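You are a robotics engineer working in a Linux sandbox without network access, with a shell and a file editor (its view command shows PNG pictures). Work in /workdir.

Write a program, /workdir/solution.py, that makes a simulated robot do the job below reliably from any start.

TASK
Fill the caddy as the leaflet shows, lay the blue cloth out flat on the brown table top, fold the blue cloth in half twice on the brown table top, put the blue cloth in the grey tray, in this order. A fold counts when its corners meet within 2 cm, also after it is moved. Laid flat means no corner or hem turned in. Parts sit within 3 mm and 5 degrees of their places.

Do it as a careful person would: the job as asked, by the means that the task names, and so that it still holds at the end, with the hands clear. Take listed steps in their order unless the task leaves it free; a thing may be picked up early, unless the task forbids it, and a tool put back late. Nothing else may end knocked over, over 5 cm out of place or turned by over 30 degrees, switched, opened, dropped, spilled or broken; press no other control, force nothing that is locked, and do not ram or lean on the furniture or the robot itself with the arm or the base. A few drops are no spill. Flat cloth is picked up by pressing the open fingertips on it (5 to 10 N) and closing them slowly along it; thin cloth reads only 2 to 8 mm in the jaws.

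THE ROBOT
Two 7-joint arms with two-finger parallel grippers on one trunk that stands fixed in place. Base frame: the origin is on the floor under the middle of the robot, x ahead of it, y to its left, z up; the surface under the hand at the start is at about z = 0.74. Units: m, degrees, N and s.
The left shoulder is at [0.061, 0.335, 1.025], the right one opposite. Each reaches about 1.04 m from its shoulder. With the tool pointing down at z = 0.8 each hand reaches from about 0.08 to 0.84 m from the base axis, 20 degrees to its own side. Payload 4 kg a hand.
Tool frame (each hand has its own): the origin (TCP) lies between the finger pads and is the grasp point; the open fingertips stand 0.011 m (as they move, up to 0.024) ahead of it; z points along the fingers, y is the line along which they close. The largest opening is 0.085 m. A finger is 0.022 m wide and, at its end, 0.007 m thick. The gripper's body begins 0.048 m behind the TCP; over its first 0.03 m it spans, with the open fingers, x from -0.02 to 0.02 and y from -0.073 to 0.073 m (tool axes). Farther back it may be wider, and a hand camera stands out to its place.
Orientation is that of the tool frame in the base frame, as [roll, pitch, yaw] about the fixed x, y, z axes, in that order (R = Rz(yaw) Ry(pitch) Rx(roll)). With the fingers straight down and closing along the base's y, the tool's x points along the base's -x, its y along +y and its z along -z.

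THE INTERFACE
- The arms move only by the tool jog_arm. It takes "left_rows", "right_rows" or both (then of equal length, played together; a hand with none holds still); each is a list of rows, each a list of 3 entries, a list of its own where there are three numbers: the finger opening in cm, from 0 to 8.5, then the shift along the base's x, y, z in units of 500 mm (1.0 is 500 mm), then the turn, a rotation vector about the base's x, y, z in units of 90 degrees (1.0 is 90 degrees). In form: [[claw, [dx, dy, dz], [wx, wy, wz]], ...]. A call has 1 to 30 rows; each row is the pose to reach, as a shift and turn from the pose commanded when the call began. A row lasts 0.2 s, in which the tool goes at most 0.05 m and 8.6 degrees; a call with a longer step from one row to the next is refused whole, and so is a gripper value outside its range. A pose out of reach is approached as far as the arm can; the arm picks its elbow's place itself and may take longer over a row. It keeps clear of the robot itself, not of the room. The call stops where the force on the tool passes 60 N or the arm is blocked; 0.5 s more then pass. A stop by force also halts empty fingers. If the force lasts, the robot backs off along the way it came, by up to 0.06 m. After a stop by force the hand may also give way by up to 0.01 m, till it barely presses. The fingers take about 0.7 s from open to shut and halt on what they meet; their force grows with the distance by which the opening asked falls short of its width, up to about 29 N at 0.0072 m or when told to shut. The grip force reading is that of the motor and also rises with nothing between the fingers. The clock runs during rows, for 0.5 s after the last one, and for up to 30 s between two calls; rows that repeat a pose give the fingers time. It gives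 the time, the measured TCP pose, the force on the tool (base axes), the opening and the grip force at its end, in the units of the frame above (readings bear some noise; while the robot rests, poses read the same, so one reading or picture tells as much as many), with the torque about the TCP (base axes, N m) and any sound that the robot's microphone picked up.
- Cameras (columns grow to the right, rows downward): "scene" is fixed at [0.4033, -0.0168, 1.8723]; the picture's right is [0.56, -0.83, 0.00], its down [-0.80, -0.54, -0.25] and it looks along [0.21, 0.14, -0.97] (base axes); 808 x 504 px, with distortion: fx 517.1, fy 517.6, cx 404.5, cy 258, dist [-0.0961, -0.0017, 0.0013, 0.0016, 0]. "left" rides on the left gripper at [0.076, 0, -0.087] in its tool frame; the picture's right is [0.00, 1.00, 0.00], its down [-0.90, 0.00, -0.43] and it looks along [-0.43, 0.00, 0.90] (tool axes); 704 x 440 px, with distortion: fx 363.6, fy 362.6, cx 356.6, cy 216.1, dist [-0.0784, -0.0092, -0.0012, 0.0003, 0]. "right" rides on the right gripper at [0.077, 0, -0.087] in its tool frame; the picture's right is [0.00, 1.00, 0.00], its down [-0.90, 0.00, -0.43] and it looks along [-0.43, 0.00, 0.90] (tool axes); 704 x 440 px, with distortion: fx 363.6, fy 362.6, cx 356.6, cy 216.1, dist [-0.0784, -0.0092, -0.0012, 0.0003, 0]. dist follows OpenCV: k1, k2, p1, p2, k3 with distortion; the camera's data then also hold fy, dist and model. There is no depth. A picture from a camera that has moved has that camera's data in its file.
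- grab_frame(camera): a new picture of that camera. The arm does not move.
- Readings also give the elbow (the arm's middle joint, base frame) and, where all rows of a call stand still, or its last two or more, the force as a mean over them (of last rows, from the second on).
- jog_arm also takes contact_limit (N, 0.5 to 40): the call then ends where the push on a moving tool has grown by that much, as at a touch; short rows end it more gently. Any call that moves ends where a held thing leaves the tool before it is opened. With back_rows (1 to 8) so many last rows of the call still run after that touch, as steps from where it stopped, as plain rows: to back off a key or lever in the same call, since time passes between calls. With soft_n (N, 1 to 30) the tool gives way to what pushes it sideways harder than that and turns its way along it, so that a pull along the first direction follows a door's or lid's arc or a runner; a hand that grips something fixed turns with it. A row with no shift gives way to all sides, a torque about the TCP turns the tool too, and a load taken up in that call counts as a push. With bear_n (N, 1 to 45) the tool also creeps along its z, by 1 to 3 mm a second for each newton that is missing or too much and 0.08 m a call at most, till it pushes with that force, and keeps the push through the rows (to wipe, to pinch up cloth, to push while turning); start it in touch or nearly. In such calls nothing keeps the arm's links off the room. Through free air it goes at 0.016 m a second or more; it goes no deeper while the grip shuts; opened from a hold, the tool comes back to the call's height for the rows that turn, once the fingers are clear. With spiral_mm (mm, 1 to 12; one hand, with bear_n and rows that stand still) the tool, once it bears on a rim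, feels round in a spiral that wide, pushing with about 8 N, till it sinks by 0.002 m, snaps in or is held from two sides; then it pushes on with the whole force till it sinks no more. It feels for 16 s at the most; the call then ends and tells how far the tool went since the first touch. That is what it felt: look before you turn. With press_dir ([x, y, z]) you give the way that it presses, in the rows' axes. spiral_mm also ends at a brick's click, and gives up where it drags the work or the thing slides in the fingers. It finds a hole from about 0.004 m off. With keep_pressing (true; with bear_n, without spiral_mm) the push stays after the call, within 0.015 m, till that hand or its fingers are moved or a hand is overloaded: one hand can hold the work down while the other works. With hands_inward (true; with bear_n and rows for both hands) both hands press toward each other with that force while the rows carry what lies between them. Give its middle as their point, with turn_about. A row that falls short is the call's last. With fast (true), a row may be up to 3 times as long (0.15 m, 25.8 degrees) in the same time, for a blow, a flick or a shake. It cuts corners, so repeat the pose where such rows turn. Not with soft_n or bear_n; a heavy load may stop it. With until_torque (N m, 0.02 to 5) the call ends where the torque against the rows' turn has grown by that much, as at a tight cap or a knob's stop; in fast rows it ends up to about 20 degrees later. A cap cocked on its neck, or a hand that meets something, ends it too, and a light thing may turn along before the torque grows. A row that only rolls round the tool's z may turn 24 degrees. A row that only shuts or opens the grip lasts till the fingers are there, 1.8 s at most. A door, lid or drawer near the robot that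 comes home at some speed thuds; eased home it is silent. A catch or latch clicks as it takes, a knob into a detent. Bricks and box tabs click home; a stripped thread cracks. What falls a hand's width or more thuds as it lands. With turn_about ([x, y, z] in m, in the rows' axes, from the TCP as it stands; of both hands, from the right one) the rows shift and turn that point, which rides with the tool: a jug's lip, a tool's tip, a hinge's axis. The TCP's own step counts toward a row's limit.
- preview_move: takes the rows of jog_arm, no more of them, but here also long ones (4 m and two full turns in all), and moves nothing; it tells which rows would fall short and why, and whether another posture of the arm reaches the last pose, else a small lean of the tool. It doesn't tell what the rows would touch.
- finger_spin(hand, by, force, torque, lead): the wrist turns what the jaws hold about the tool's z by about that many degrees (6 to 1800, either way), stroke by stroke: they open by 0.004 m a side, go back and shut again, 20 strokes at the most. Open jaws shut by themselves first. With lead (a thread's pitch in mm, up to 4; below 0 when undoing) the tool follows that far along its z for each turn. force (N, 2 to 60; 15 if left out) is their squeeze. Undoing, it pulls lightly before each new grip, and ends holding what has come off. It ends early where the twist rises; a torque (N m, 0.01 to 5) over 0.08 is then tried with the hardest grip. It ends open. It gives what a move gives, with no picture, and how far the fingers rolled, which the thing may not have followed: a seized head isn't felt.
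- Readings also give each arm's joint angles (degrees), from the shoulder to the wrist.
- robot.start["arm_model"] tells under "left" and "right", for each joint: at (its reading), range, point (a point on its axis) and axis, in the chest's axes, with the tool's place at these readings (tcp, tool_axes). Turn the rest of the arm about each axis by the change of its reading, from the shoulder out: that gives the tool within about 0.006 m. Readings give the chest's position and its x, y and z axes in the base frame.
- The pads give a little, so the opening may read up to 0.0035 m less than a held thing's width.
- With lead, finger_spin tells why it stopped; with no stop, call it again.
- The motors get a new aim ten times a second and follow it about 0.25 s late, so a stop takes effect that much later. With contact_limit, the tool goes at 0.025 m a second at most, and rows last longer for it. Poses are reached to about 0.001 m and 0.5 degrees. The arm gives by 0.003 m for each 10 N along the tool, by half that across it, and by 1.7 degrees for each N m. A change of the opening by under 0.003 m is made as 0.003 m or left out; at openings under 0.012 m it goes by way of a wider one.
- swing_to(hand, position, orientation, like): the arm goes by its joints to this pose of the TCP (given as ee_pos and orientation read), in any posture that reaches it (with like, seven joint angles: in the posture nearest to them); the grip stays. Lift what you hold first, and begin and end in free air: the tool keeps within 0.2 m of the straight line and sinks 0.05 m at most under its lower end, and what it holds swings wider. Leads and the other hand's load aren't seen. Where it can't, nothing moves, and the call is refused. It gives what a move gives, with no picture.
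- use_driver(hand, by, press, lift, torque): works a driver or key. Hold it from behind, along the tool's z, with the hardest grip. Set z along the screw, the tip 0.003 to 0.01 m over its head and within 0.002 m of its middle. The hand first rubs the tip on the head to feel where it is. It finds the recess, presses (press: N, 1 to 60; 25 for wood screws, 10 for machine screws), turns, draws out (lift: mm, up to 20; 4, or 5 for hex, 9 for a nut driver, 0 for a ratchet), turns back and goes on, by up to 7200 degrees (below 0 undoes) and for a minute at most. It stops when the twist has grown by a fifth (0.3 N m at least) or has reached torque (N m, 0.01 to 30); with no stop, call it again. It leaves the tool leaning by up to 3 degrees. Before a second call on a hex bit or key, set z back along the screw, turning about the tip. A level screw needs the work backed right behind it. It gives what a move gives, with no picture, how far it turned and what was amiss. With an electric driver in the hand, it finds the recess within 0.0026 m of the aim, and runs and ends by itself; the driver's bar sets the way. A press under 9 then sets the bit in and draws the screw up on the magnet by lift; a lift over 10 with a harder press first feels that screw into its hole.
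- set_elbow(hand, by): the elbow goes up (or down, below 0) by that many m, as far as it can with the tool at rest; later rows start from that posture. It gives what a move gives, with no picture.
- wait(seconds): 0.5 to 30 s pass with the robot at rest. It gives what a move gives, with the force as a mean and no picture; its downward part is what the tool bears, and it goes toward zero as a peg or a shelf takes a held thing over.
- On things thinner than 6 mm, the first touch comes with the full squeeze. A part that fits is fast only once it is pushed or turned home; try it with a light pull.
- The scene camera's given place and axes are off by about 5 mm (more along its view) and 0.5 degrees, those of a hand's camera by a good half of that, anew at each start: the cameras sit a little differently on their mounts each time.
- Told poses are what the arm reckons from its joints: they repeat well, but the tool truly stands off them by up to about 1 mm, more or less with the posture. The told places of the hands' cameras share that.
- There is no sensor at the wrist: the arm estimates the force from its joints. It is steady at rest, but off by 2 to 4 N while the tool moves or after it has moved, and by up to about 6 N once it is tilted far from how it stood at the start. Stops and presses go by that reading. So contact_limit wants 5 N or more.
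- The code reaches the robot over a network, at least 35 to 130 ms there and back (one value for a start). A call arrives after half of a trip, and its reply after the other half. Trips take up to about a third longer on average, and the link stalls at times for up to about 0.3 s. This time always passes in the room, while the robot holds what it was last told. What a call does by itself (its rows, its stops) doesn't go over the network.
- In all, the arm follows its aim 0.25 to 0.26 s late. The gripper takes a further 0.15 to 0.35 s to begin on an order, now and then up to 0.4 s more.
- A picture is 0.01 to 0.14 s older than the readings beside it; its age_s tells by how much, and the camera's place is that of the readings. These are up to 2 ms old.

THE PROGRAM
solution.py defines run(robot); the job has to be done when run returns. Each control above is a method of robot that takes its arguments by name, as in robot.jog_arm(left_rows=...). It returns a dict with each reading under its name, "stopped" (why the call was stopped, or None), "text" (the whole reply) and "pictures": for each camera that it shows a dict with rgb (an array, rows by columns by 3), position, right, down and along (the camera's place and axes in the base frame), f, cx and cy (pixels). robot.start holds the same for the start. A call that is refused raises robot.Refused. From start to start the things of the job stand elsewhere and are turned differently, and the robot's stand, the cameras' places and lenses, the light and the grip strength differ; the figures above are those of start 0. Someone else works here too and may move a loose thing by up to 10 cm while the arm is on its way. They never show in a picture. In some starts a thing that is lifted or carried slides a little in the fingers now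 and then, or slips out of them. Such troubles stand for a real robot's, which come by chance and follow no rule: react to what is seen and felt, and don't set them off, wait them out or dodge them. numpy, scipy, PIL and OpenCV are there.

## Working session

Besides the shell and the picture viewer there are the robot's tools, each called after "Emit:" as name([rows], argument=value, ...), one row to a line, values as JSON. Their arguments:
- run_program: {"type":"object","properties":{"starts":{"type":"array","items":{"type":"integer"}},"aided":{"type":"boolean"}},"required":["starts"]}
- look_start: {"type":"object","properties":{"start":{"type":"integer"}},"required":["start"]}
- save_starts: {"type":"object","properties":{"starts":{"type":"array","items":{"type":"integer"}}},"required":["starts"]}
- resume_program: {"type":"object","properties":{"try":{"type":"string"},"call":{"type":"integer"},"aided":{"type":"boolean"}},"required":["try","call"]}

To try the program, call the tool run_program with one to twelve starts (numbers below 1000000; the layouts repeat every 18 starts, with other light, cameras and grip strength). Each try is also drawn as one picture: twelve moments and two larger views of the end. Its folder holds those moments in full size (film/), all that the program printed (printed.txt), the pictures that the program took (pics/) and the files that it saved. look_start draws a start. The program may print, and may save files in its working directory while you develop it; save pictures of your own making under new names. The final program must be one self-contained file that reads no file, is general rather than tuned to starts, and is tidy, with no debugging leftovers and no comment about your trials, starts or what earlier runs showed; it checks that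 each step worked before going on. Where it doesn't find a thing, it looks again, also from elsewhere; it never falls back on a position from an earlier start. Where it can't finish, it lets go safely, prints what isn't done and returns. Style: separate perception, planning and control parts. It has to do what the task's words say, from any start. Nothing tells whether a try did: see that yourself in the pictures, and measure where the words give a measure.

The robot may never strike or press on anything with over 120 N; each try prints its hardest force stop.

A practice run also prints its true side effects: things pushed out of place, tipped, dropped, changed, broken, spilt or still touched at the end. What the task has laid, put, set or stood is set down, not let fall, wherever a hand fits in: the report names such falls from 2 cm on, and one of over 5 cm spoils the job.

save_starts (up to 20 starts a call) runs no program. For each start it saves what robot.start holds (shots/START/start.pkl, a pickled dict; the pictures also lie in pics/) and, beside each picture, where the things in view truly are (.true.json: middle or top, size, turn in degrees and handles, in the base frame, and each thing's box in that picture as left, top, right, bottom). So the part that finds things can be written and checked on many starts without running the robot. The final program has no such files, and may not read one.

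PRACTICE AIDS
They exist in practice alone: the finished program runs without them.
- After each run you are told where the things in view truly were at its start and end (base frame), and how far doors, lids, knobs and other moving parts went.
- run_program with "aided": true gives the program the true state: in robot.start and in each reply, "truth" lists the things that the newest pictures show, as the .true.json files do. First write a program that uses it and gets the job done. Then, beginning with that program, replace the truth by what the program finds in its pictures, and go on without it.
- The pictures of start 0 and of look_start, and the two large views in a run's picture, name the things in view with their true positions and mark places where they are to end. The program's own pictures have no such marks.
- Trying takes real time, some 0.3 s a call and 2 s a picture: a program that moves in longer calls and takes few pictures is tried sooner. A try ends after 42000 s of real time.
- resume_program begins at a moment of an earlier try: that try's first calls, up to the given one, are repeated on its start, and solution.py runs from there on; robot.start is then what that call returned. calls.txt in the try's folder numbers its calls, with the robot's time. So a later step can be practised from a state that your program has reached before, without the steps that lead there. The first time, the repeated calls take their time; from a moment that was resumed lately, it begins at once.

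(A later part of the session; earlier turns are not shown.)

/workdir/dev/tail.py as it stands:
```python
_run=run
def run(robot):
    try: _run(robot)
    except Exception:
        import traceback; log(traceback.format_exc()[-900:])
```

```bash
cd /workdir; ls; ls src dev runs | head -120; wc -l src/*.py; cat dev/mk.sh
```

```text
__pycache__
dev
pics
runs
shots
solution.py
src
start0
tmp
dev:
e1.py
e10.py
e11.py
e12.py
e13.py
e2.py
e3.py
e4.py
e5.py
e6.py
e7.py
e8.py
e9.py
ex.sh
explib.py
f1.py
f2.py
f3.py
hook.py
lib.py
m.py
mk.sh
mont.py
names.py
passes.py
show.py
t10.py
t11.py
t12.py
t13.py
t14.py
t15.py
t16.py
t17.py
t3.py
t4.py
t5.py
t6.py
t7.py
t8.py
t9.py
t_cal.py
t_cal2.py
tail.py
vis.py
x2.py

runs:
002_start0
003_start16
004_start1
004_start10
004_start13
004_start14
004_start17
004_start2
004_start3
004_start4
004_start5
004_start7
004_start8
004_start9
005_start1
005_start10
005_start13
005_start17
005_start4
005_start8
006_start17
007_start17
008_start17
009_start17
010_start17
011_start17
012_start17
013_start17
014_start17
015_start17
016_start1
016_start10
016_start14
016_start3
016_start7
016_start9
017_start18
017_start20
017_start22
017_start23
017_start24
017_start26
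017_start29
017_start30
017_start31
017_start33
017_start34
017_start35
018_start36
018_start39
018_start43
018_start45
018_start47
018_start52
019_start36
019_start52

src:
00_head.py
10_geom.py
20_view.py
22_parts.py
24_table.py
26_cloth.py
40_reach.py
42_plan_caddy.py
44_plan_table.py
46_plan_cloth.py
60_control.py
80_caddy_job.py
82_tray_job.py
   34 src/00_head.py
   95 src/10_geom.py
  237 src/20_view.py
  195 src/22_parts.py
   45 src/24_table.py
   72 src/26_cloth.py
   70 src/40_reach.py
   53 src/42_plan_caddy.py
   63 src/44_plan_table.py
  100 src/46_plan_cloth.py
  162 src/60_control.py
  168 src/80_caddy_job.py
   39 src/82_tray_job.py
   50 src/86_cloth_job.py
 1383 total
cat src/*.py dev/hook.py dev/$1.py dev/tail.py > solution.py; python3 dev/names.py solution.py
```

```bash
cd /workdir; cat src/00_head.py src/10_geom.py src/20_view.py
```

```text
"""Fill the cleaning caddy, spread the blue cloth, fold it twice and put it in the grey tray.

Parts: geometry, perception (pictures to places), planning (places to poses),
control (poses to motion) and the job that ties them together.
Units are metres, degrees and newtons in the base frame; jaw openings are in cm.
"""
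import itertools
import math
from dataclasses import dataclass, field, replace
from functools import cached_property

import cv2
import numpy as np
from scipy import ndimage
from scipy.optimize import least_squares
from scipy.spatial.transform import Rotation

HANDS = ("left", "right")
SIDE = {"left": 1.0, "right": -1.0}
TABLE = 0.74                # height of the table top
TIP = 0.024                 # nearly shut fingertips stand this far ahead of the TCP
TOUCH = TABLE + TIP         # TCP height at which they meet the table
OPEN = 8.5
SHOULDER = {"left": np.array([0.061, 0.335, 1.025]), "right": np.array([0.061, -0.335, 1.025])}
UPPER_ARM, FOREARM, HAND_LENGTH = 0.421, 0.314, 0.31
WRIST_TURN = 148.0          # how far the last joint is turned either way
CLOTH = 0.285               # the cloth's side
CAMERA_IN_TOOL = np.array([0.076, 0.0, -0.087])


class Trouble(Exception):
    """A step that did not work."""


# ---------------------------------------------------------------- geometry

UP = np.array([0, 0, 1.0])
POINTING_DOWN = Rotation.from_euler("xyz", [180, 0, 180], degrees=True)


def norm(v):
    return float(np.linalg.norm(v))


def unit(v):
    v = np.asarray(v, float)
    return v / max(norm(v), 1e-9)


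def direction(angle):
    return np.array([math.cos(math.radians(angle)), math.sin(math.radians(angle))])


def bearing(v):
    return math.degrees(math.atan2(v[1], v[0]))


def leftward(v):
    return np.array([-v[1], v[0]])


def nearest_angle(angle, to, period=360.0):
    return to + (angle - to + period / 2) % period - period / 2


def at(xy, z):
    xy = np.asarray(xy, float)[..., :2]
    return np.concatenate([xy, np.full(xy.shape[:-1] + (1,), z)], -1)


def ramp(values, low, high):
    """0 at low, 1 at high, and no more or less beyond them."""
    return np.clip((values - low) / (high - low), 0, 1)


@dataclass(frozen=True, eq=False)
class Placed:
    """Something flat and level: its middle and the bearing of its own x."""
    xy: np.ndarray
    yaw: float

    def point(self, local):
        return self.xy + self.way(local)

    def way(self, local):
        return np.asarray(local, float) @ np.array([direction(self.yaw), direction(self.yaw + 90)])

    def local(self, xy):
        return (np.asarray(xy, float) - self.xy) @ np.array([direction(self.yaw), direction(self.yaw + 90)]).T


@dataclass(frozen=True, eq=False)
class Pose:
    """A tool pose. yaw is the way the hand's camera looks, and is not wrapped;
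    lean is the way and the angle by which the fingers swing out from straight down."""
    pos: np.ndarray
    yaw: float
    lean: tuple = (0.0, 0.0)

    @property
    def rotation(self):
        swing = Rotation.from_rotvec([self.lean[1], -self.lean[0], 0.0], degrees=True)
        return swing * Rotation.from_euler("z", self.yaw, degrees=True) * POINTING_DOWN

    @property
    def xy(self):
        return self.pos[:2]

    def at_height(self, z):
        return replace(self, pos=at(self.pos, z))

    def shifted(self, by):
        return replace(self, pos=self.pos + np.pad(np.asarray(by, float), (0, 3 - len(by))))

    def toward(self, other, share):
        lean = np.add(self.lean, share * np.subtract(other.lean, self.lean))
        return Pose(self.pos + share * (other.pos - self.pos), self.yaw + share * (other.yaw - self.yaw), tuple(lean))

    def turn_to(self, other):
        return math.hypot(other.yaw - self.yaw, norm(np.subtract(other.lean, self.lean)))


def pose_of(pos, rotation, yaw_near):
    along = rotation.apply([0, 0, 1.0])
    lean = unit(along[:2]) * math.degrees(math.acos(min(1.0, -along[2])))
    rest = Pose(pos, 0.0, tuple(lean)).rotation.inv() * rotation
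    return Pose(np.array(pos, float), nearest_angle(-rest.as_rotvec(degrees=True)[2], yaw_near), tuple(lean))


# ---------------------------------------------------------------- perception: cameras

class View:
    """A picture and its camera. mount corrects the told place: a shift and a turn in the camera's axes."""

    def __init__(self, picture, mount=(0.0,) * 6, opening=OPEN / 100):
        told = np.array([picture["right"], picture["down"], picture["along"]], float)
        self.origin = np.asarray(picture["position"], float) + np.asarray(mount[:3]) @ told
        self.axes = cv2.Rodrigues(np.asarray(mount[3:], float))[0] @ told
        self.matrix = np.array([[picture["f"], 0, picture["cx"]], [0, picture["fy"], picture["cy"]], [0, 0, 1.0]])
        self.distortion = np.asarray(picture["dist"], float)
        self.picture, self.opening = picture, opening

    @cached_property
    def rgb(self):
        return np.asarray(self.picture["rgb"], np.float32)

    @cached_property
    def gripper(self):
        """The pixels that the hand's own fingers may cover."""
        wide = np.array([(0.3, 0.11), (0.46, 0.11), (0.72, 0.38), (1.1, 0.4), (1.1, 0.7), (0.41, 0.7), (0.28, 0.32)])
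        shut = np.array([(-0.01, 0.04), (0.11, 0.04), (0.24, 0.22), (0.85, 0.45), (0.85, 0.7), (-0.01, 0.7), (-0.01, 0.3)])
        finger = shut + (wide - shut) * self.opening / (OPEN / 100)
        mask = np.zeros(self.rgb.shape[:2], np.uint8)
        for side in (-1, 1):
            cv2.fillPoly(mask, [np.int32(finger * [side, 1] * self.matrix[0, 0] + self.matrix[:2, 2])], 1)
        return mask > 0

    @cached_property
    def tones(self):
        """Lightness, redness and yellowness against the brown of the table, which fills most of a picture."""
        red, green, blue = np.log(cv2.GaussianBlur(self.rgb, (0, 0), 0.8) + 4).transpose(2, 0, 1)
        tones = np.dstack([green, red - green, green - blue])
        brown = (red > green) & (red < green + 0.3) & (green > blue) & ~self.gripper
        return tones - np.median(tones[brown if brown.any() else ~self.gripper], 0)

    def project(self, points):
        local = (np.asarray(points, float) - self.origin) @ self.axes.T
        depth = np.maximum(local[..., 2], 1e-3)
        x, y = local[..., 0] / depth, local[..., 1] / depth
        r2 = x * x + y * y
        k1, k2, p1, p2, k3 = self.distortion
        radial = 1 + r2 * (k1 + r2 * (k2 + r2 * k3))
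        u = (x * radial + 2 * p1 * x * y + p2 * (r2 + 2 * x * x)) * self.matrix[0, 0] + self.matrix[0, 2]
        v = (y * radial + 2 * p2 * x * y + p1 * (r2 + 2 * y * y)) * self.matrix[1, 1] + self.matrix[1, 2]
        return np.where((r2 < 2.2)[..., None], np.stack([u, v], -1), -1000.0)

    def rays(self, pixels):
        pixels = np.asarray(pixels, float)
        flat = cv2.undistortPoints(pixels.reshape(-1, 1, 2), self.matrix, self.distortion).reshape(pixels.shape)
        return np.concatenate([flat, np.ones(flat.shape[:-1] + (1,))], -1) @ self.axes

    def on_level(self, pixels, z):
        rays = self.rays(pixels)
        return self.origin + rays * ((z - self.origin[2]) / rays[..., 2:])

    def shows(self, points, border=3):
        pixels = self.project(points)
        rows, columns = self.picture["rgb"].shape[:2]
        return np.all((pixels > border) & (pixels < [columns - 1 - border, rows - 1 - border]), -1)

    def sample(self, image, points, outside=0.0):
        return read_pixels(image, self.project(points), outside)

    def seen(self, image, points):
        """As sample, with nan where the picture ends or the fingers are in the way."""
        return self.sample(np.where(self.gripper, np.nan, image).astype(np.float32), points, np.nan)


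def read_pixels(image, pixels, outside=0.0):
    """The image at these (column, row) places."""
    places = np.asarray(pixels, np.float32)
    table = places.reshape(-1, places.shape[-2], 2)
    values = cv2.remap(image, table[..., 0], table[..., 1], cv2.INTER_LINEAR, borderValue=(outside,) * 4)
    return values.reshape(places.shape[:-1] + image.shape[2:])


class Grid:
    """A level raster whose rows run along x and whose columns run along y."""

    def __init__(self, low, high, pitch):
        self.low, self.pitch = np.array(low, float), pitch
        self.xy = np.stack(np.meshgrid(*(np.arange(a, b, pitch) for a, b in zip(low, high)), indexing="ij"), -1)
        self.shape = self.xy.shape[:2]

    def level(self, z):
        return np.dstack([self.xy, np.full(self.shape, z)])

    def outline(self, mask):
        """The mask's outer edge, counter-clockwise in steps of one pitch."""
        contour = max(cv2.findContours(mask.astype(np.uint8), cv2.RETR_EXTERNAL, cv2.CHAIN_APPROX_NONE)[0], key=len)
        ring = ndimage.gaussian_filter1d(contour[:, 0, ::-1].astype(float), 1.2, axis=0, mode="wrap")
        if cv2.contourArea(ring.astype(np.float32), oriented=True) < 0:
            ring = ring[::-1]
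        ring = np.vstack([ring, ring[:1]])
        length = np.r_[0, np.cumsum(np.linalg.norm(np.diff(ring, axis=0), axis=1))]
        even = np.column_stack([np.interp(np.arange(length[-1]), length, ring[:, k]) for k in (0, 1)])
        return self.low + even * self.pitch


def largest_patch(mask):
    labels, count = ndimage.label(mask)
    return labels == 1 + np.argmax(np.bincount(labels.ravel())[1:]) if count else mask


def edges_near(image, pixels, normals, reach):
    """Along each normal, where a grey image rises or a colour image changes most steeply, and how steeply."""
    steps = np.arange(-reach - 1, reach + 1.01, 0.25)
    profile = read_pixels(image, pixels[:, None] + steps[None, :, None] * normals[:, None], np.nan)
    slope = np.nan_to_num(ndimage.gaussian_filter1d(profile, 3, axis=1, order=1, mode="nearest")) * 4
    if slope.ndim == 3:
        slope = np.linalg.norm(slope, axis=2)
    best = 4 + np.argmax(slope[:, 4:-4], 1)
    rows = np.arange(len(pixels))
    before, peak, after = (slope[rows, best + k] for k in (-2, 0, 2))
    fine = np.clip(0.25 * (before - after) / np.minimum(before - 2 * peak + after, -1e-9), -0.5, 0.5)
    return pixels + (steps[best] + fine)[:, None] * normals, peak


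def fit_edges(views, images, model, start, spread, reaches):
    """Moves a model till its edges lie on those of the views' images, which are nan where something is in the way.
    model(values, view) gives points on its edges and the edges' directions; spread is how far the values
    may be off. Returns the values and the share of the points in sight that found their edge."""
    start, spread = np.asarray(start, float), np.asarray(spread, float)
    steps, share = np.zeros(len(start)), 0.0
    for reach in reaches:
        matches, sought = [], 0
        for view, image in zip(views, images):
            points, tangents = model(start + steps * spread, view)
            pixels = view.project(points)
            normals = (view.project(points + 0.001 * tangents) - pixels)[:, ::-1] * [1, -1]
            normals /= np.maximum(np.linalg.norm(normals, axis=1, keepdims=True), 1e-9)
            found, steepness = edges_near(image, pixels, normals, reach)
            in_sight = view.shows(points, 6) & ~np.isnan(read_pixels(image, pixels)[:, 0])
            clear = in_sight & (steepness > 0.22)
            matches.append((view, clear, found[clear], normals[clear]))
            sought += in_sight.sum()
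        if sum(match[1].sum() for match in matches) < 16:
            return start, 0.0

        def misfit(trial):
            return np.concatenate([np.sum((view.project(model(start + trial * spread, view)[0][clear]) - found) * normals, 1)
                                   for view, clear, found, normals in matches] + [0.5 * trial])

        fit = least_squares(misfit, steps, loss="cauchy", f_scale=max(0.7, reach / 5), max_nfev=12)
        steps, share = fit.x, np.sum(np.abs(fit.fun[:-len(start)]) < 1.2) / sought
    return start + steps * spread, float(share)


def edge_image(view, hidden=False):
    return np.where((view.gripper | hidden)[..., None], np.float32(np.nan), np.sqrt(view.rgb + 8))


def box_edges(size, count, corner=0.008):
    """Points along a rectangle's sides, short of its corners, and the sides' directions."""
    points, tangents = [], []
    for along in (0, 1):
        for step, side in itertools.product(np.linspace(-1, 1, count[along]), (-1, 1)):
            points.append(np.roll([step * (size[along] / 2 - corner), side * size[1 - along] / 2], along))
            tangents.append(np.roll([1.0, 0.0], along))
    return np.array(points), np.array(tangents)


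def fit_flat(views, images, edges, z, guess):
    """A level outline at the height z, fitted from a guess, and how well it fits."""
    def model(values, _):
        placed = Placed(values[:2], values[2])
        return at(placed.point(edges[0]), z), at(placed.way(edges[1]), 0)

    values, share = fit_edges(views, images, model, [*guess.xy, guess.yaw], [0.005, 0.005, 3], (9, 4, 2))
    return Placed(values[:2], float(values[2])), share


def mean_of(layers):
    """The mean over the first axis of what is not nan, and 0 where all is."""
    return np.nansum(layers, 0) / np.maximum(np.sum(~np.isnan(layers), 0), 1)


def best_match(grid, evidence, pattern, reach, yaws):
    """The score, place and yaw at which a pattern fits a raster of values from -1 to 1 best.
    pattern(x, y) is 1 where they should be high, -1 where low and 0 elsewhere."""
    steps = np.arange(-round(reach / grid.pitch), round(reach / grid.pitch) + 1) * grid.pitch
    around = np.stack(np.meshgrid(steps, steps, indexing="ij"), -1)
    best = (-math.inf, None, None)
    for yaw in yaws:
        kernel = pattern(around @ direction(yaw), around @ direction(yaw + 90))
        kernel = np.where(kernel > 0, 0.5 / np.sum(kernel > 0), kernel * 0.5 / np.sum(kernel < 0))
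        score = cv2.filter2D(np.float32(evidence), -1, np.float32(kernel), borderType=cv2.BORDER_CONSTANT)
        cell = np.unravel_index(np.argmax(score), score.shape)
        best = max(best, (float(score[cell]), grid.xy[cell], float(yaw)), key=lambda option: option[0])
    return best


def pad_edges(opening):
    """The straight pieces of a wide open hand's outline as its camera sees them: for each finger,
    (one end, other end, the way off the pad) in the tool frame. The pads' corners are rounded."""
    edges = []
    for side in (-1, 1):
        y, inward = side * opening / 2, [0, -side, 0]
        edges += [([-0.006, y, 0.0108], [0.005, y, 0.0108], inward),
                  ([-0.0114, y, -0.019], [-0.0114, y, 0.004], inward),
                  ([0.0098, y + side * 0.0008, 0.0084], [0.0098, y + side * 0.0024, 0.0084], [1, 0, 0])]
    return np.array(edges, float)


def find_mount(pictures, pose, opening):
    """How a hand's camera really sits, from its own open fingers. pose belongs to the last picture."""
    light = np.max([np.asarray(p["rgb"], np.float32).mean(2) for p in pictures], 0)
    edges = pad_edges(opening) @ pose.rotation.as_matrix().T
    points = pose.pos + np.linspace(edges[:, 0], edges[:, 1], 10, axis=1)
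    told = View(pictures[-1])
    pixels = told.project(points)
    normals = np.array([leftward(unit(edge[-1] - edge[0])) for edge in pixels])
    off_pad = told.project(points[:, 0] + 0.001 * edges[:, 2]) - pixels[:, 0]
    normals = np.repeat(normals * np.sign(np.sum(normals * off_pad, 1))[:, None], 10, 0)
    points, pixels = points.reshape(-1, 3), pixels.reshape(-1, 2)

    shifts = np.stack(np.meshgrid(np.arange(-36, 37), np.arange(-36, 37)), -1).reshape(-1, 1, 2)
    for finger in (slice(0, 30), slice(30, 60)):
        places, apart = pixels[finger] + shifts, 1.5 * normals[finger]
        contrast = np.log((read_pixels(light, places + apart) + 10) / (read_pixels(light, places - apart, 255) + 10))
        pixels[finger] += shifts[np.argmax(np.minimum(contrast, 0.8).sum(1))]

    mount, spread = np.zeros(6), np.repeat([0.003, 0.003], 3)
    for reach in (3, 2, 1.5):
        found, _ = edges_near(light, pixels, normals, reach)

        def misfit(trial):
            across = np.sum((View(pictures[-1], trial * spread).project(points) - found) * normals, 1)
            return np.concatenate([across / 1.2, trial])

        fit = least_squares(misfit, mount / spread, loss="soft_l1")
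        mount = fit.x * spread
        pixels = View(pictures[-1], mount).project(points)
    return mount if np.percentile(np.abs(fit.fun[:-6]), 75) < 1.1 else None
```

```bash
cd /workdir; cat src/22_parts.py src/24_table.py src/26_cloth.py src/40_reach.py
```

```text
# ---------------------------------------------------------------- perception: the caddy and its parts

@dataclass(frozen=True)
class Part:
    """A round part. paint is the range of its hue and its least saturation; bands are its
    (low, high, radius, painted) stretches from the foot up; place is where the leaflet puts it,
    measured along the caddy from its middle, and hole is the radius of the hole there."""
    name: str
    paint: tuple
    bands: tuple
    hold_at: float
    place: float
    hole: float

    @property
    def radius(self):
        return self.bands[0][2]

    @property
    def height(self):
        return self.bands[-1][1]


PARTS = (
    Part("screen cleaner", paint=(100, 160, 0.3), hold_at=0.058, place=-0.074, hole=0.018,
         bands=((0.0015, 0.0168, 0.017, 1), (0.0168, 0.051, 0.017, 0), (0.051, 0.07, 0.017, 1), (0.08, 0.102, 0.01, 0))),
    Part("dusting brush", paint=(-15, 12, 0.55), hold_at=0.047, place=-0.0262, hole=0.013,
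         bands=((0.001, 0.051, 0.012, 1), (0.051, 0.058, 0.012, 0), (0.078, 0.085, 0.0135, 0))),
    Part("swab tube", paint=(37, 70, 0.56), hold_at=0.054, place=0.0176, hole=0.0155,
         bands=((0.002, 0.017, 0.0147, 1), (0.017, 0.0515, 0.0147, 0), (0.0515, 0.083, 0.0147, 1))),
    Part("putty tub", paint=(252, 315, 0.15), hold_at=0.047, place=0.0703, hole=0.021,
         bands=((0.002, 0.0173, 0.0203, 1), (0.0173, 0.042, 0.0203, 0), (0.042, 0.058, 0.0203, 1))),
)
CADDY_SIZE = np.array([0.204, 0.056])
CADDY_TOP = TABLE + 0.03
CADDY_FLOOR = TABLE + 0.008


@dataclass(frozen=True, eq=False)
class Stance:
    """Where a part's foot is, and the way from it to its top."""
    foot: np.ndarray
    axis: np.ndarray = field(default_factory=lambda: UP)

    @property
    def upright(self):
        return self.axis[2] > 0.9


@dataclass(frozen=True)
class Grip:
    """How a part sits in the hand when it is upright: the hand's lean the way its camera looks,
    how far the part's axis lies ahead of the TCP, and the TCP's height over its foot."""
    tilt: float
    ahead: float
    height: float

    def pose(self, foot, yaw):
        way = direction(yaw)
        return Pose(np.asarray(foot, float) + at(-self.ahead * way, self.height), yaw, tuple(self.tilt * way))

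    def stance(self, pose):
        upright = self.pose(np.zeros(3), 0.0)
        turn = pose.rotation * upright.rotation.inv()
        return Stance(pose.pos - turn.apply(upright.pos), turn.apply(UP))


def paint_pixels(view, part):
    low, high, least = part.paint
    rgb = cv2.GaussianBlur(view.rgb, (0, 0), 0.8)
    hue = cv2.cvtColor(rgb, cv2.COLOR_RGB2HSV)[..., 0]
    off = np.abs((hue - (low + high) / 2 + 180) % 360 - 180) - (high - low) / 2
    return ramp(off, 2, -2) * ramp(np.ptp(rgb, axis=2) / (rgb.max(2) + 10), least - 0.05, least + 0.05)


def facing(view, feet, axes):
    """Across a part's axis: the way toward the camera, the way sideways, and how squarely it is seen."""
    toward = view.origin - feet - 0.04 * axes
    front = toward - np.sum(toward * axes, -1, keepdims=True) * axes
    length = np.maximum(np.linalg.norm(front, axis=-1, keepdims=True), 1e-6)
    return front / length, np.cross(axes, front / length), length[..., 0] / np.linalg.norm(toward, axis=-1)


def stance_scores(views, paints, part, feet, axes):
    """For each stance: how much more paint shows on the part's painted bands than on its bare ones and beside it."""
    probes = [(h, r * math.cos(turn), r * math.sin(turn), painted) for low, high, r, painted in part.bands
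              for h in np.linspace(low, high, 3 + round((high - low) / 0.012))[1:-1] for turn in (-0.7, 0, 0.7)]
    probes += [((low + high) / 2, 0, side * (r + 0.007), 0) for low, high, r, _ in part.bands for side in (-1, -1.2, 1, 1.2)]
    probes += [(-0.012, part.radius, side, 0) for side in (-0.005, 0, 0.005)]
    probes = np.array(probes)
    painted = probes[:, 3] > 0
    total, weight = np.zeros(len(feet)), np.full(len(feet), 0.1)
    for view, paint in zip(views, paints):
        front, side, squarely = facing(view, feet, axes)
        seen = view.seen(paint, feet[:, None] + probes[:, :3] @ np.stack([axes, front, side], 1))
        counts = squarely ** 2 * np.mean(~np.isnan(seen), 1) ** 2
        total += counts * (mean_of(seen[:, painted].T) - mean_of(seen[:, ~painted].T))
        weight += counts
    return total / (weight - 0.09)


def part_edges(part, stance, view):
    """Points on a part's outline and on the rims of its bands, with the edges' directions."""
    front, side, _ = facing(view, stance.foot, stance.axis)
    toward = view.origin - stance.foot
    points, tangents = [], []
    for low, high, radius, _ in part.bands:
        graze = math.acos(min(1.0, radius / max(toward @ front, 1e-6)))
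        for height in np.linspace(low + 0.003, high - 0.003, round((high - low) / 0.004)):
            points += [[height, radius * math.cos(graze), way * radius * math.sin(graze)] for way in (-1, 1)]
            tangents += [[1, 0, 0]] * 2
    rims = [(low, radius, np.linspace(-1.1, 1.1, 14)) for low, _, radius, _ in part.bands if radius == part.radius]
    for height, radius, turns in rims + [(*part.bands[-1][1:3], np.linspace(-3.05, 3.05, 32))]:
        points += [[height, radius * math.cos(turn), radius * math.sin(turn)] for turn in turns]
        tangents += [[0, -math.sin(turn), math.cos(turn)] for turn in turns]
    frame = np.array([stance.axis, front, side])
    return stance.foot + np.array(points) @ frame, np.array(tangents) @ frame


def find_part(views, part, grid):
    """The stance, upright or lying, of the part on the table within this raster, or None."""
    paints = [paint_pixels(view, part) for view in views]
    hazes = [cv2.GaussianBlur(paint, (0, 0), 7) for paint in paints]
    middle = np.mean(max((band[:2] for band in part.bands if band[3]), key=lambda band: band[1] - band[0]))
    feet, axes = [], []
    for height, ways in ((middle, [UP]), (part.radius, [at(direction(yaw), 0) for yaw in range(0, 360, 15)])):
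        centres = grid.level(TABLE + height)
        votes = mean_of(np.array([view.seen(haze, centres) for view, haze in zip(views, hazes)])).ravel()
        likely = centres.reshape(-1, 3)[np.argsort(-votes)[:min(1500 if len(ways) == 1 else 500, np.sum(votes > 0.04))]]
        feet += [foot for axis in ways for foot in likely - middle * axis]
        axes += [axis for axis in ways for _ in likely]
    if not feet:
        return None
    feet, axes = np.array(feet), np.array(axes)
    scores = stance_scores(views, paints, part, feet, axes) + 0.12 * axes[:, 2]
    best = int(np.argmax(scores))
    return Stance(feet[best], axes[best]) if scores[best] > 0.55 else None


def refine_part(views, part, stance):
    """The stance fitted to the part's edges, and how well it fits."""
    def stance_of(values):
        return Stance(at(values, stance.foot[2]), stance.axis if stance.upright else at(direction(values[2]), 0))

    start = [*stance.foot[:2], bearing(stance.axis)]
    values, share = fit_edges(views, [edge_image(view) for view in views],
                              lambda trial, view: part_edges(part, stance_of(trial), view), start, [0.004, 0.004, 8], (7, 4, 2))
    return stance_of(values), share


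def slide_of(view, part, stance):
    """How far a held part has slid down along its axis from this stance, and how well its paint then matches."""
    front, side, _ = facing(view, stance.foot, stance.axis)
    top = min(max(high for _, high, _, painted in part.bands if painted) + 0.008, part.height - 0.012)
    heights, slides = np.arange(-0.006, top, 0.0005), np.arange(-0.01, 0.03, 0.0005)
    expected = np.any([(heights > low) & (heights < high) for low, high, _, painted in part.bands if painted], 0)
    line = (heights - slides[:, None])[..., None] * stance.axis + stance.foot
    paint = paint_pixels(view, part)
    seen = np.median([view.sample(paint, line + part.radius * (front * math.cos(turn) + side * math.sin(turn)))
                      for turn in np.linspace(-0.5, 0.5, 7)], 0)
    match = 1 - np.abs(seen - expected).mean(1)
    return float(slides[np.argmax(match)]), float(match.max())


def covered_by(view, standing):
    """The pixels that these (part, stance) pairs may hide."""
    mask = np.zeros(view.gripper.shape, np.uint8)
    for part, stance in standing:
        points, _ = part_edges(part, stance, view)
        if view.shows(points, -200).all():
            cv2.fillConvexPoly(mask, cv2.convexHull(np.int32(view.project(points))), 1)
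    return ndimage.binary_dilation(mask, iterations=4)


def refine_caddy(views, guess, standing=()):
    ring = np.array([direction(turn) for turn in range(0, 360, 10)])
    sides = box_edges(CADDY_SIZE, (30, 10))
    edges = (np.vstack([sides[0], *([part.place, 0] + part.hole * ring for part in PARTS)]),
             np.vstack([sides[1], *[ring[:, ::-1] * [-1, 1]] * len(PARTS)]))
    return fit_flat(views, [edge_image(view, covered_by(view, standing)) for view in views], edges, CADDY_TOP, guess)


def find_caddy(views, grid, standing=(), like=None):
    """The caddy within this raster, or None. like is a yaw that it is known to be near."""
    def pattern(x, y):
        outside = np.maximum(np.abs(x) - CADDY_SIZE[0] / 2, np.abs(y) - CADDY_SIZE[1] / 2)
        in_hole = np.any([np.hypot(x - part.place, y) < part.hole for part in PARTS], 0)
        return np.where(outside < 0, np.where(in_hole, -1, 1), np.where(outside < 0.012, -1, 0))

    tan = [np.minimum(ramp(v.tones[..., 0] + 2 * v.tones[..., 2], 0.2, 0.5), ramp(v.tones[..., 0], 0, 0.2)) for v in views]
    evidence = mean_of(np.array([2 * view.seen(image, grid.level(CADDY_TOP)) - 1 for view, image in zip(views, tan)]))
    score, xy, yaw = best_match(grid, evidence, pattern, 0.125, range(0, 180, 3))
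    yaws = (yaw, yaw + 180) if like is None else (nearest_angle(yaw, like, 180),)
    caddy, share = max((refine_caddy(views, Placed(xy, turn), standing) for turn in yaws), key=lambda fit: fit[1])
    return caddy if score > 0.2 and share > 0.55 else None
# ---------------------------------------------------------------- perception: the table and the tray

TABLE_GRID = Grid([0.2, -0.66], [1.0, 0.78], 0.003)
TRAY = 0.215                # the tray's side
TRAY_FLOOR, TRAY_RIM = TABLE + 0.004, TABLE + 0.024


def bare_pixels(view):
    """Where the picture shows the brown top, whose sheen changes slowly from place to place."""
    def brownish(tones, limits):
        return np.all(np.abs(tones - [-0.05, 0, 0]) < limits, 2)

    bare = brownish(view.tones, [0.4, 0.09, 0.13])
    for _ in range(3):
        weight = cv2.blur(np.float32(bare), (61, 61))[..., None]
        sheen = cv2.blur(view.tones * bare[..., None], (61, 61)) / (weight + 0.02) * [0.5, 1, 1]
        bare = brownish(view.tones - sheen, [0.4, 0.075, 0.11]) & brownish(view.tones, [0.52, 0.165, 0.24])
    return bare


def bare_table(views, grid, z=TABLE):
    """1 where any view sees the bare top, -1 where none does, and 0 where none looks."""
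    seen = np.array([view.seen(bare_pixels(view), grid.level(z)) for view in views])
    return np.where((seen > 0.5).any(0), 1, np.where(np.isnan(seen).all(0), 0, -1))


def near_edge(bare, grid):
    """The x at which the table begins."""
    ahead = np.abs(grid.xy[0, :, 1]) < 0.45
    share = ndimage.minimum_filter1d((bare[:, ahead] > 0).mean(1), 9, origin=-4)
    return float(grid.xy[np.argmax(share > 0.62), 0, 0])


def find_tray(views, grid):
    """The tray within this raster, or None. It hides a square of the table, and is grey."""
    def pattern(x, y):
        outside = np.maximum(np.abs(x), np.abs(y)) - TRAY / 2
        return np.where(outside < 0, outside > -0.025, np.where(outside < 0.02, -1, 0))

    grey = mean_of(np.array([view.seen((np.abs(view.tones[..., 1] + view.tones[..., 2] + 0.5) < 0.4), grid.level(TRAY_FLOOR))
                             for view in views]))
    evidence = -bare_table(views, grid, TRAY_RIM - 0.002)
    evidence = np.where(evidence > 0, ndimage.maximum_filter(grey, 9) > 0.5, evidence)
    score, xy, yaw = best_match(grid, evidence, pattern, 0.18, range(-45, 45, 2))
    return Placed(xy, yaw) if score > 0.66 else None
# ---------------------------------------------------------------- perception: the cloth

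def blueness(view):
    red, blue = (cv2.GaussianBlur(view.rgb[..., k], (0, 0), 0.7) for k in (0, 2))
    return (blue - red) / (blue + red + 24)


def cloth_pixels(view):
    """1 on cloth, its grey sheen included."""
    tint = blueness(view)
    blue = (tint > 0.24) & (view.rgb[..., 1] > 1.15 * view.rgb[..., 0])
    blue = ndimage.binary_opening(blue, iterations=1)
    blue = ndimage.binary_dilation(blue, iterations=5, mask=tint > 0.05)
    return ndimage.binary_fill_holes(blue).astype(np.float32)


@dataclass(frozen=True, eq=False)
class Tip:
    """A point of the cloth's outline, the way into the cloth from it, and the angle there."""
    xy: np.ndarray
    inward: np.ndarray
    angle: float


class Cloth:
    """The cloth's outline from above, counter-clockwise in steps of a millimetre."""

    def __init__(self, outline, whole):
        self.outline, self.whole = outline, whole
        moments = cv2.moments(outline.astype(np.float32) * 1000)
        self.area = abs(moments["m00"]) / 1e6
        self.middle = np.array([moments["m10"], moments["m01"]]) / moments["m00"] / 1000

    def wedges(self, span):
        ahead, behind = (np.roll(self.outline, k, 0) - self.outline for k in (-span, span))
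        first = np.arctan2(ahead[:, 1], ahead[:, 0])
        angle = (np.arctan2(behind[:, 1], behind[:, 0]) - first) % (2 * np.pi)
        return np.degrees(angle), np.degrees(first + angle / 2)

    @cached_property
    def tips(self):
        (near, _), (wide, inward) = self.wedges(12), self.wedges(28)
        angle = (near + wide) / 2
        sharpest = (angle == ndimage.minimum_filter1d(angle, 31, mode="wrap")) & (angle < 148)
        return [Tip(self.outline[i], direction(inward[i]), angle[i]) for i in np.flatnonzero(sharpest)]

    @cached_property
    def box(self):
        """The corners of the smallest rectangle round it, counter-clockwise."""
        corners = cv2.boxPoints(cv2.minAreaRect(self.outline.astype(np.float32) * 1000)).astype(float) / 1000
        return np.array(sorted(corners, key=lambda c: bearing(c - self.middle)))


def find_cloth(views, near, reach=0.27):
    """The cloth round this place, as far as all views agree on it at some height."""
    grid = Grid(np.subtract(near, reach), np.add(near, reach), 0.001)
    images = [cloth_pixels(view) for view in views]
    covered = np.zeros(grid.shape, bool)
    for z in TABLE + np.array([0.002, 0.007, 0.012, 0.018, 0.025, 0.033]):
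        seen = np.array([view.seen(image, grid.level(z)) for view, image in zip(views, images)])
        if z < TABLE + 0.005:
            unseen = np.isnan(seen).all(0)
            covered |= (seen >= 0.5).any(0) & ~(seen < 0.5).any(0)
        else:
            covered |= ((seen >= 0.5).sum(0) >= 2) & ~(seen < 0.5).any(0)
    covered = largest_patch(covered)
    if covered.sum() * grid.pitch ** 2 < 0.004:
        return None
    whole = not (ndimage.binary_dilation(covered, iterations=3) & ~ndimage.binary_erosion(~unseen)).any()
    return Cloth(grid.outline(covered), whole)


# ---------------------------------------------------------------- planning: reach and clearance

# Balls (tool frame, radius) that wrap the knuckles, the camera, the gripper's body and the wrist.
HAND_BALLS = np.array([[0, -0.04, -0.04, 0.022], [0, 0.04, -0.04, 0.022], [0.08, -0.028, -0.1, 0.024],
                       [0.08, 0.028, -0.1, 0.024], [0, 0, -0.1, 0.046], [0, 0, -0.2, 0.048], [0, 0, -0.3, 0.052]])


def free_yaw(hand, xy):
    """The yaw at which the last wrist joint stands in the middle of its range."""
    return bearing(np.asarray(xy)[:2] - SHOULDER[hand][:2]) - 180.0


def reach_margin(hand, pose):
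    """Roughly how far (m) the pose lies inside what the arm can do with its elbow up and ahead."""
    along = pose.rotation.apply([0, 0, 1.0])
    wrist = pose.pos - HAND_LENGTH * along - SHOULDER[hand]
    span = norm(wrist)
    if not 0.26 < span < 0.71:
        return min(span - 0.26, 0.71 - span)
    out = wrist / span
    up = unit(np.array([0, 0, 1.0]) - out[2] * out)
    ahead = (UPPER_ARM ** 2 - FOREARM ** 2 + span ** 2) / (2 * span)
    elbow = ahead * out + math.sqrt(UPPER_ARM ** 2 - ahead ** 2) * up
    bend = math.degrees(math.acos(np.clip(unit(wrist - elbow) @ along, -1, 1)))
    return min(span - 0.26, 0.71 - span, (112 - bend) * 0.003, elbow[:2] @ unit(wrist[:2]) - 0.09)


def within_reach(hand, pose):
    """The pose, leant away from the shoulder or toward it as far as the arm needs."""
    outward = unit(pose.xy - SHOULDER[hand][:2])
    best = (-math.inf, pose)
    for extra in sorted(range(-24, 42), key=abs):
        leant = replace(pose, lean=tuple(np.add(pose.lean, extra * outward)))
        margin = reach_margin(hand, leant)
        if margin > 0:
            return leant
        best = max(best, (margin, leant), key=lambda option: option[0])
    return best[1]


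def tool_pose(hand, pos, yaw, period=360.0):
    """Fingers down at pos, with the yaw nearest to the one asked that the wrist can take."""
    middle = free_yaw(hand, pos)
    yaw = np.clip(nearest_angle(yaw, middle, period), middle - WRIST_TURN, middle + WRIST_TURN)
    return within_reach(hand, Pose(np.array(pos, float), float(yaw)))


def hand_balls(pose):
    return pose.pos + pose.rotation.apply(HAND_BALLS[:, :3]), HAND_BALLS[:, 3]


def gap_between_hands(one, other):
    (a, radii), (b, _) = hand_balls(one), hand_balls(other)
    return float((np.linalg.norm(a[:, None] - b, axis=2) - radii[:, None] - radii).min())


def gap_to_posts(pose, jaws, posts):
    """How near the hand comes to upright posts (x, y, radius, top)."""
    if not len(posts):
        return math.inf
    posts = np.asarray(posts, float)
    fingers = np.array([[0, side * (jaws / 200 + 0.005), z] for side in (-1, 1) for z in (0.01, -0.015)])
    knuckles = np.array([[0, side * (jaws / 200 + 0.012), -0.04] for side in (-1, 1)])
    centres = pose.pos + pose.rotation.apply(np.vstack([fingers, knuckles, HAND_BALLS[:, :3]]))
    radii = np.r_[[0.012] * 4, [0.02] * 2, HAND_BALLS[:, 3]]
    beside = np.linalg.norm(centres[:, None, :2] - posts[:, :2], axis=2) - posts[:, 2]
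    above = np.maximum(centres[:, 2:] - posts[:, 3], 0)
    return float((np.hypot(np.maximum(beside, 0), above) - radii[:, None]).min())
```

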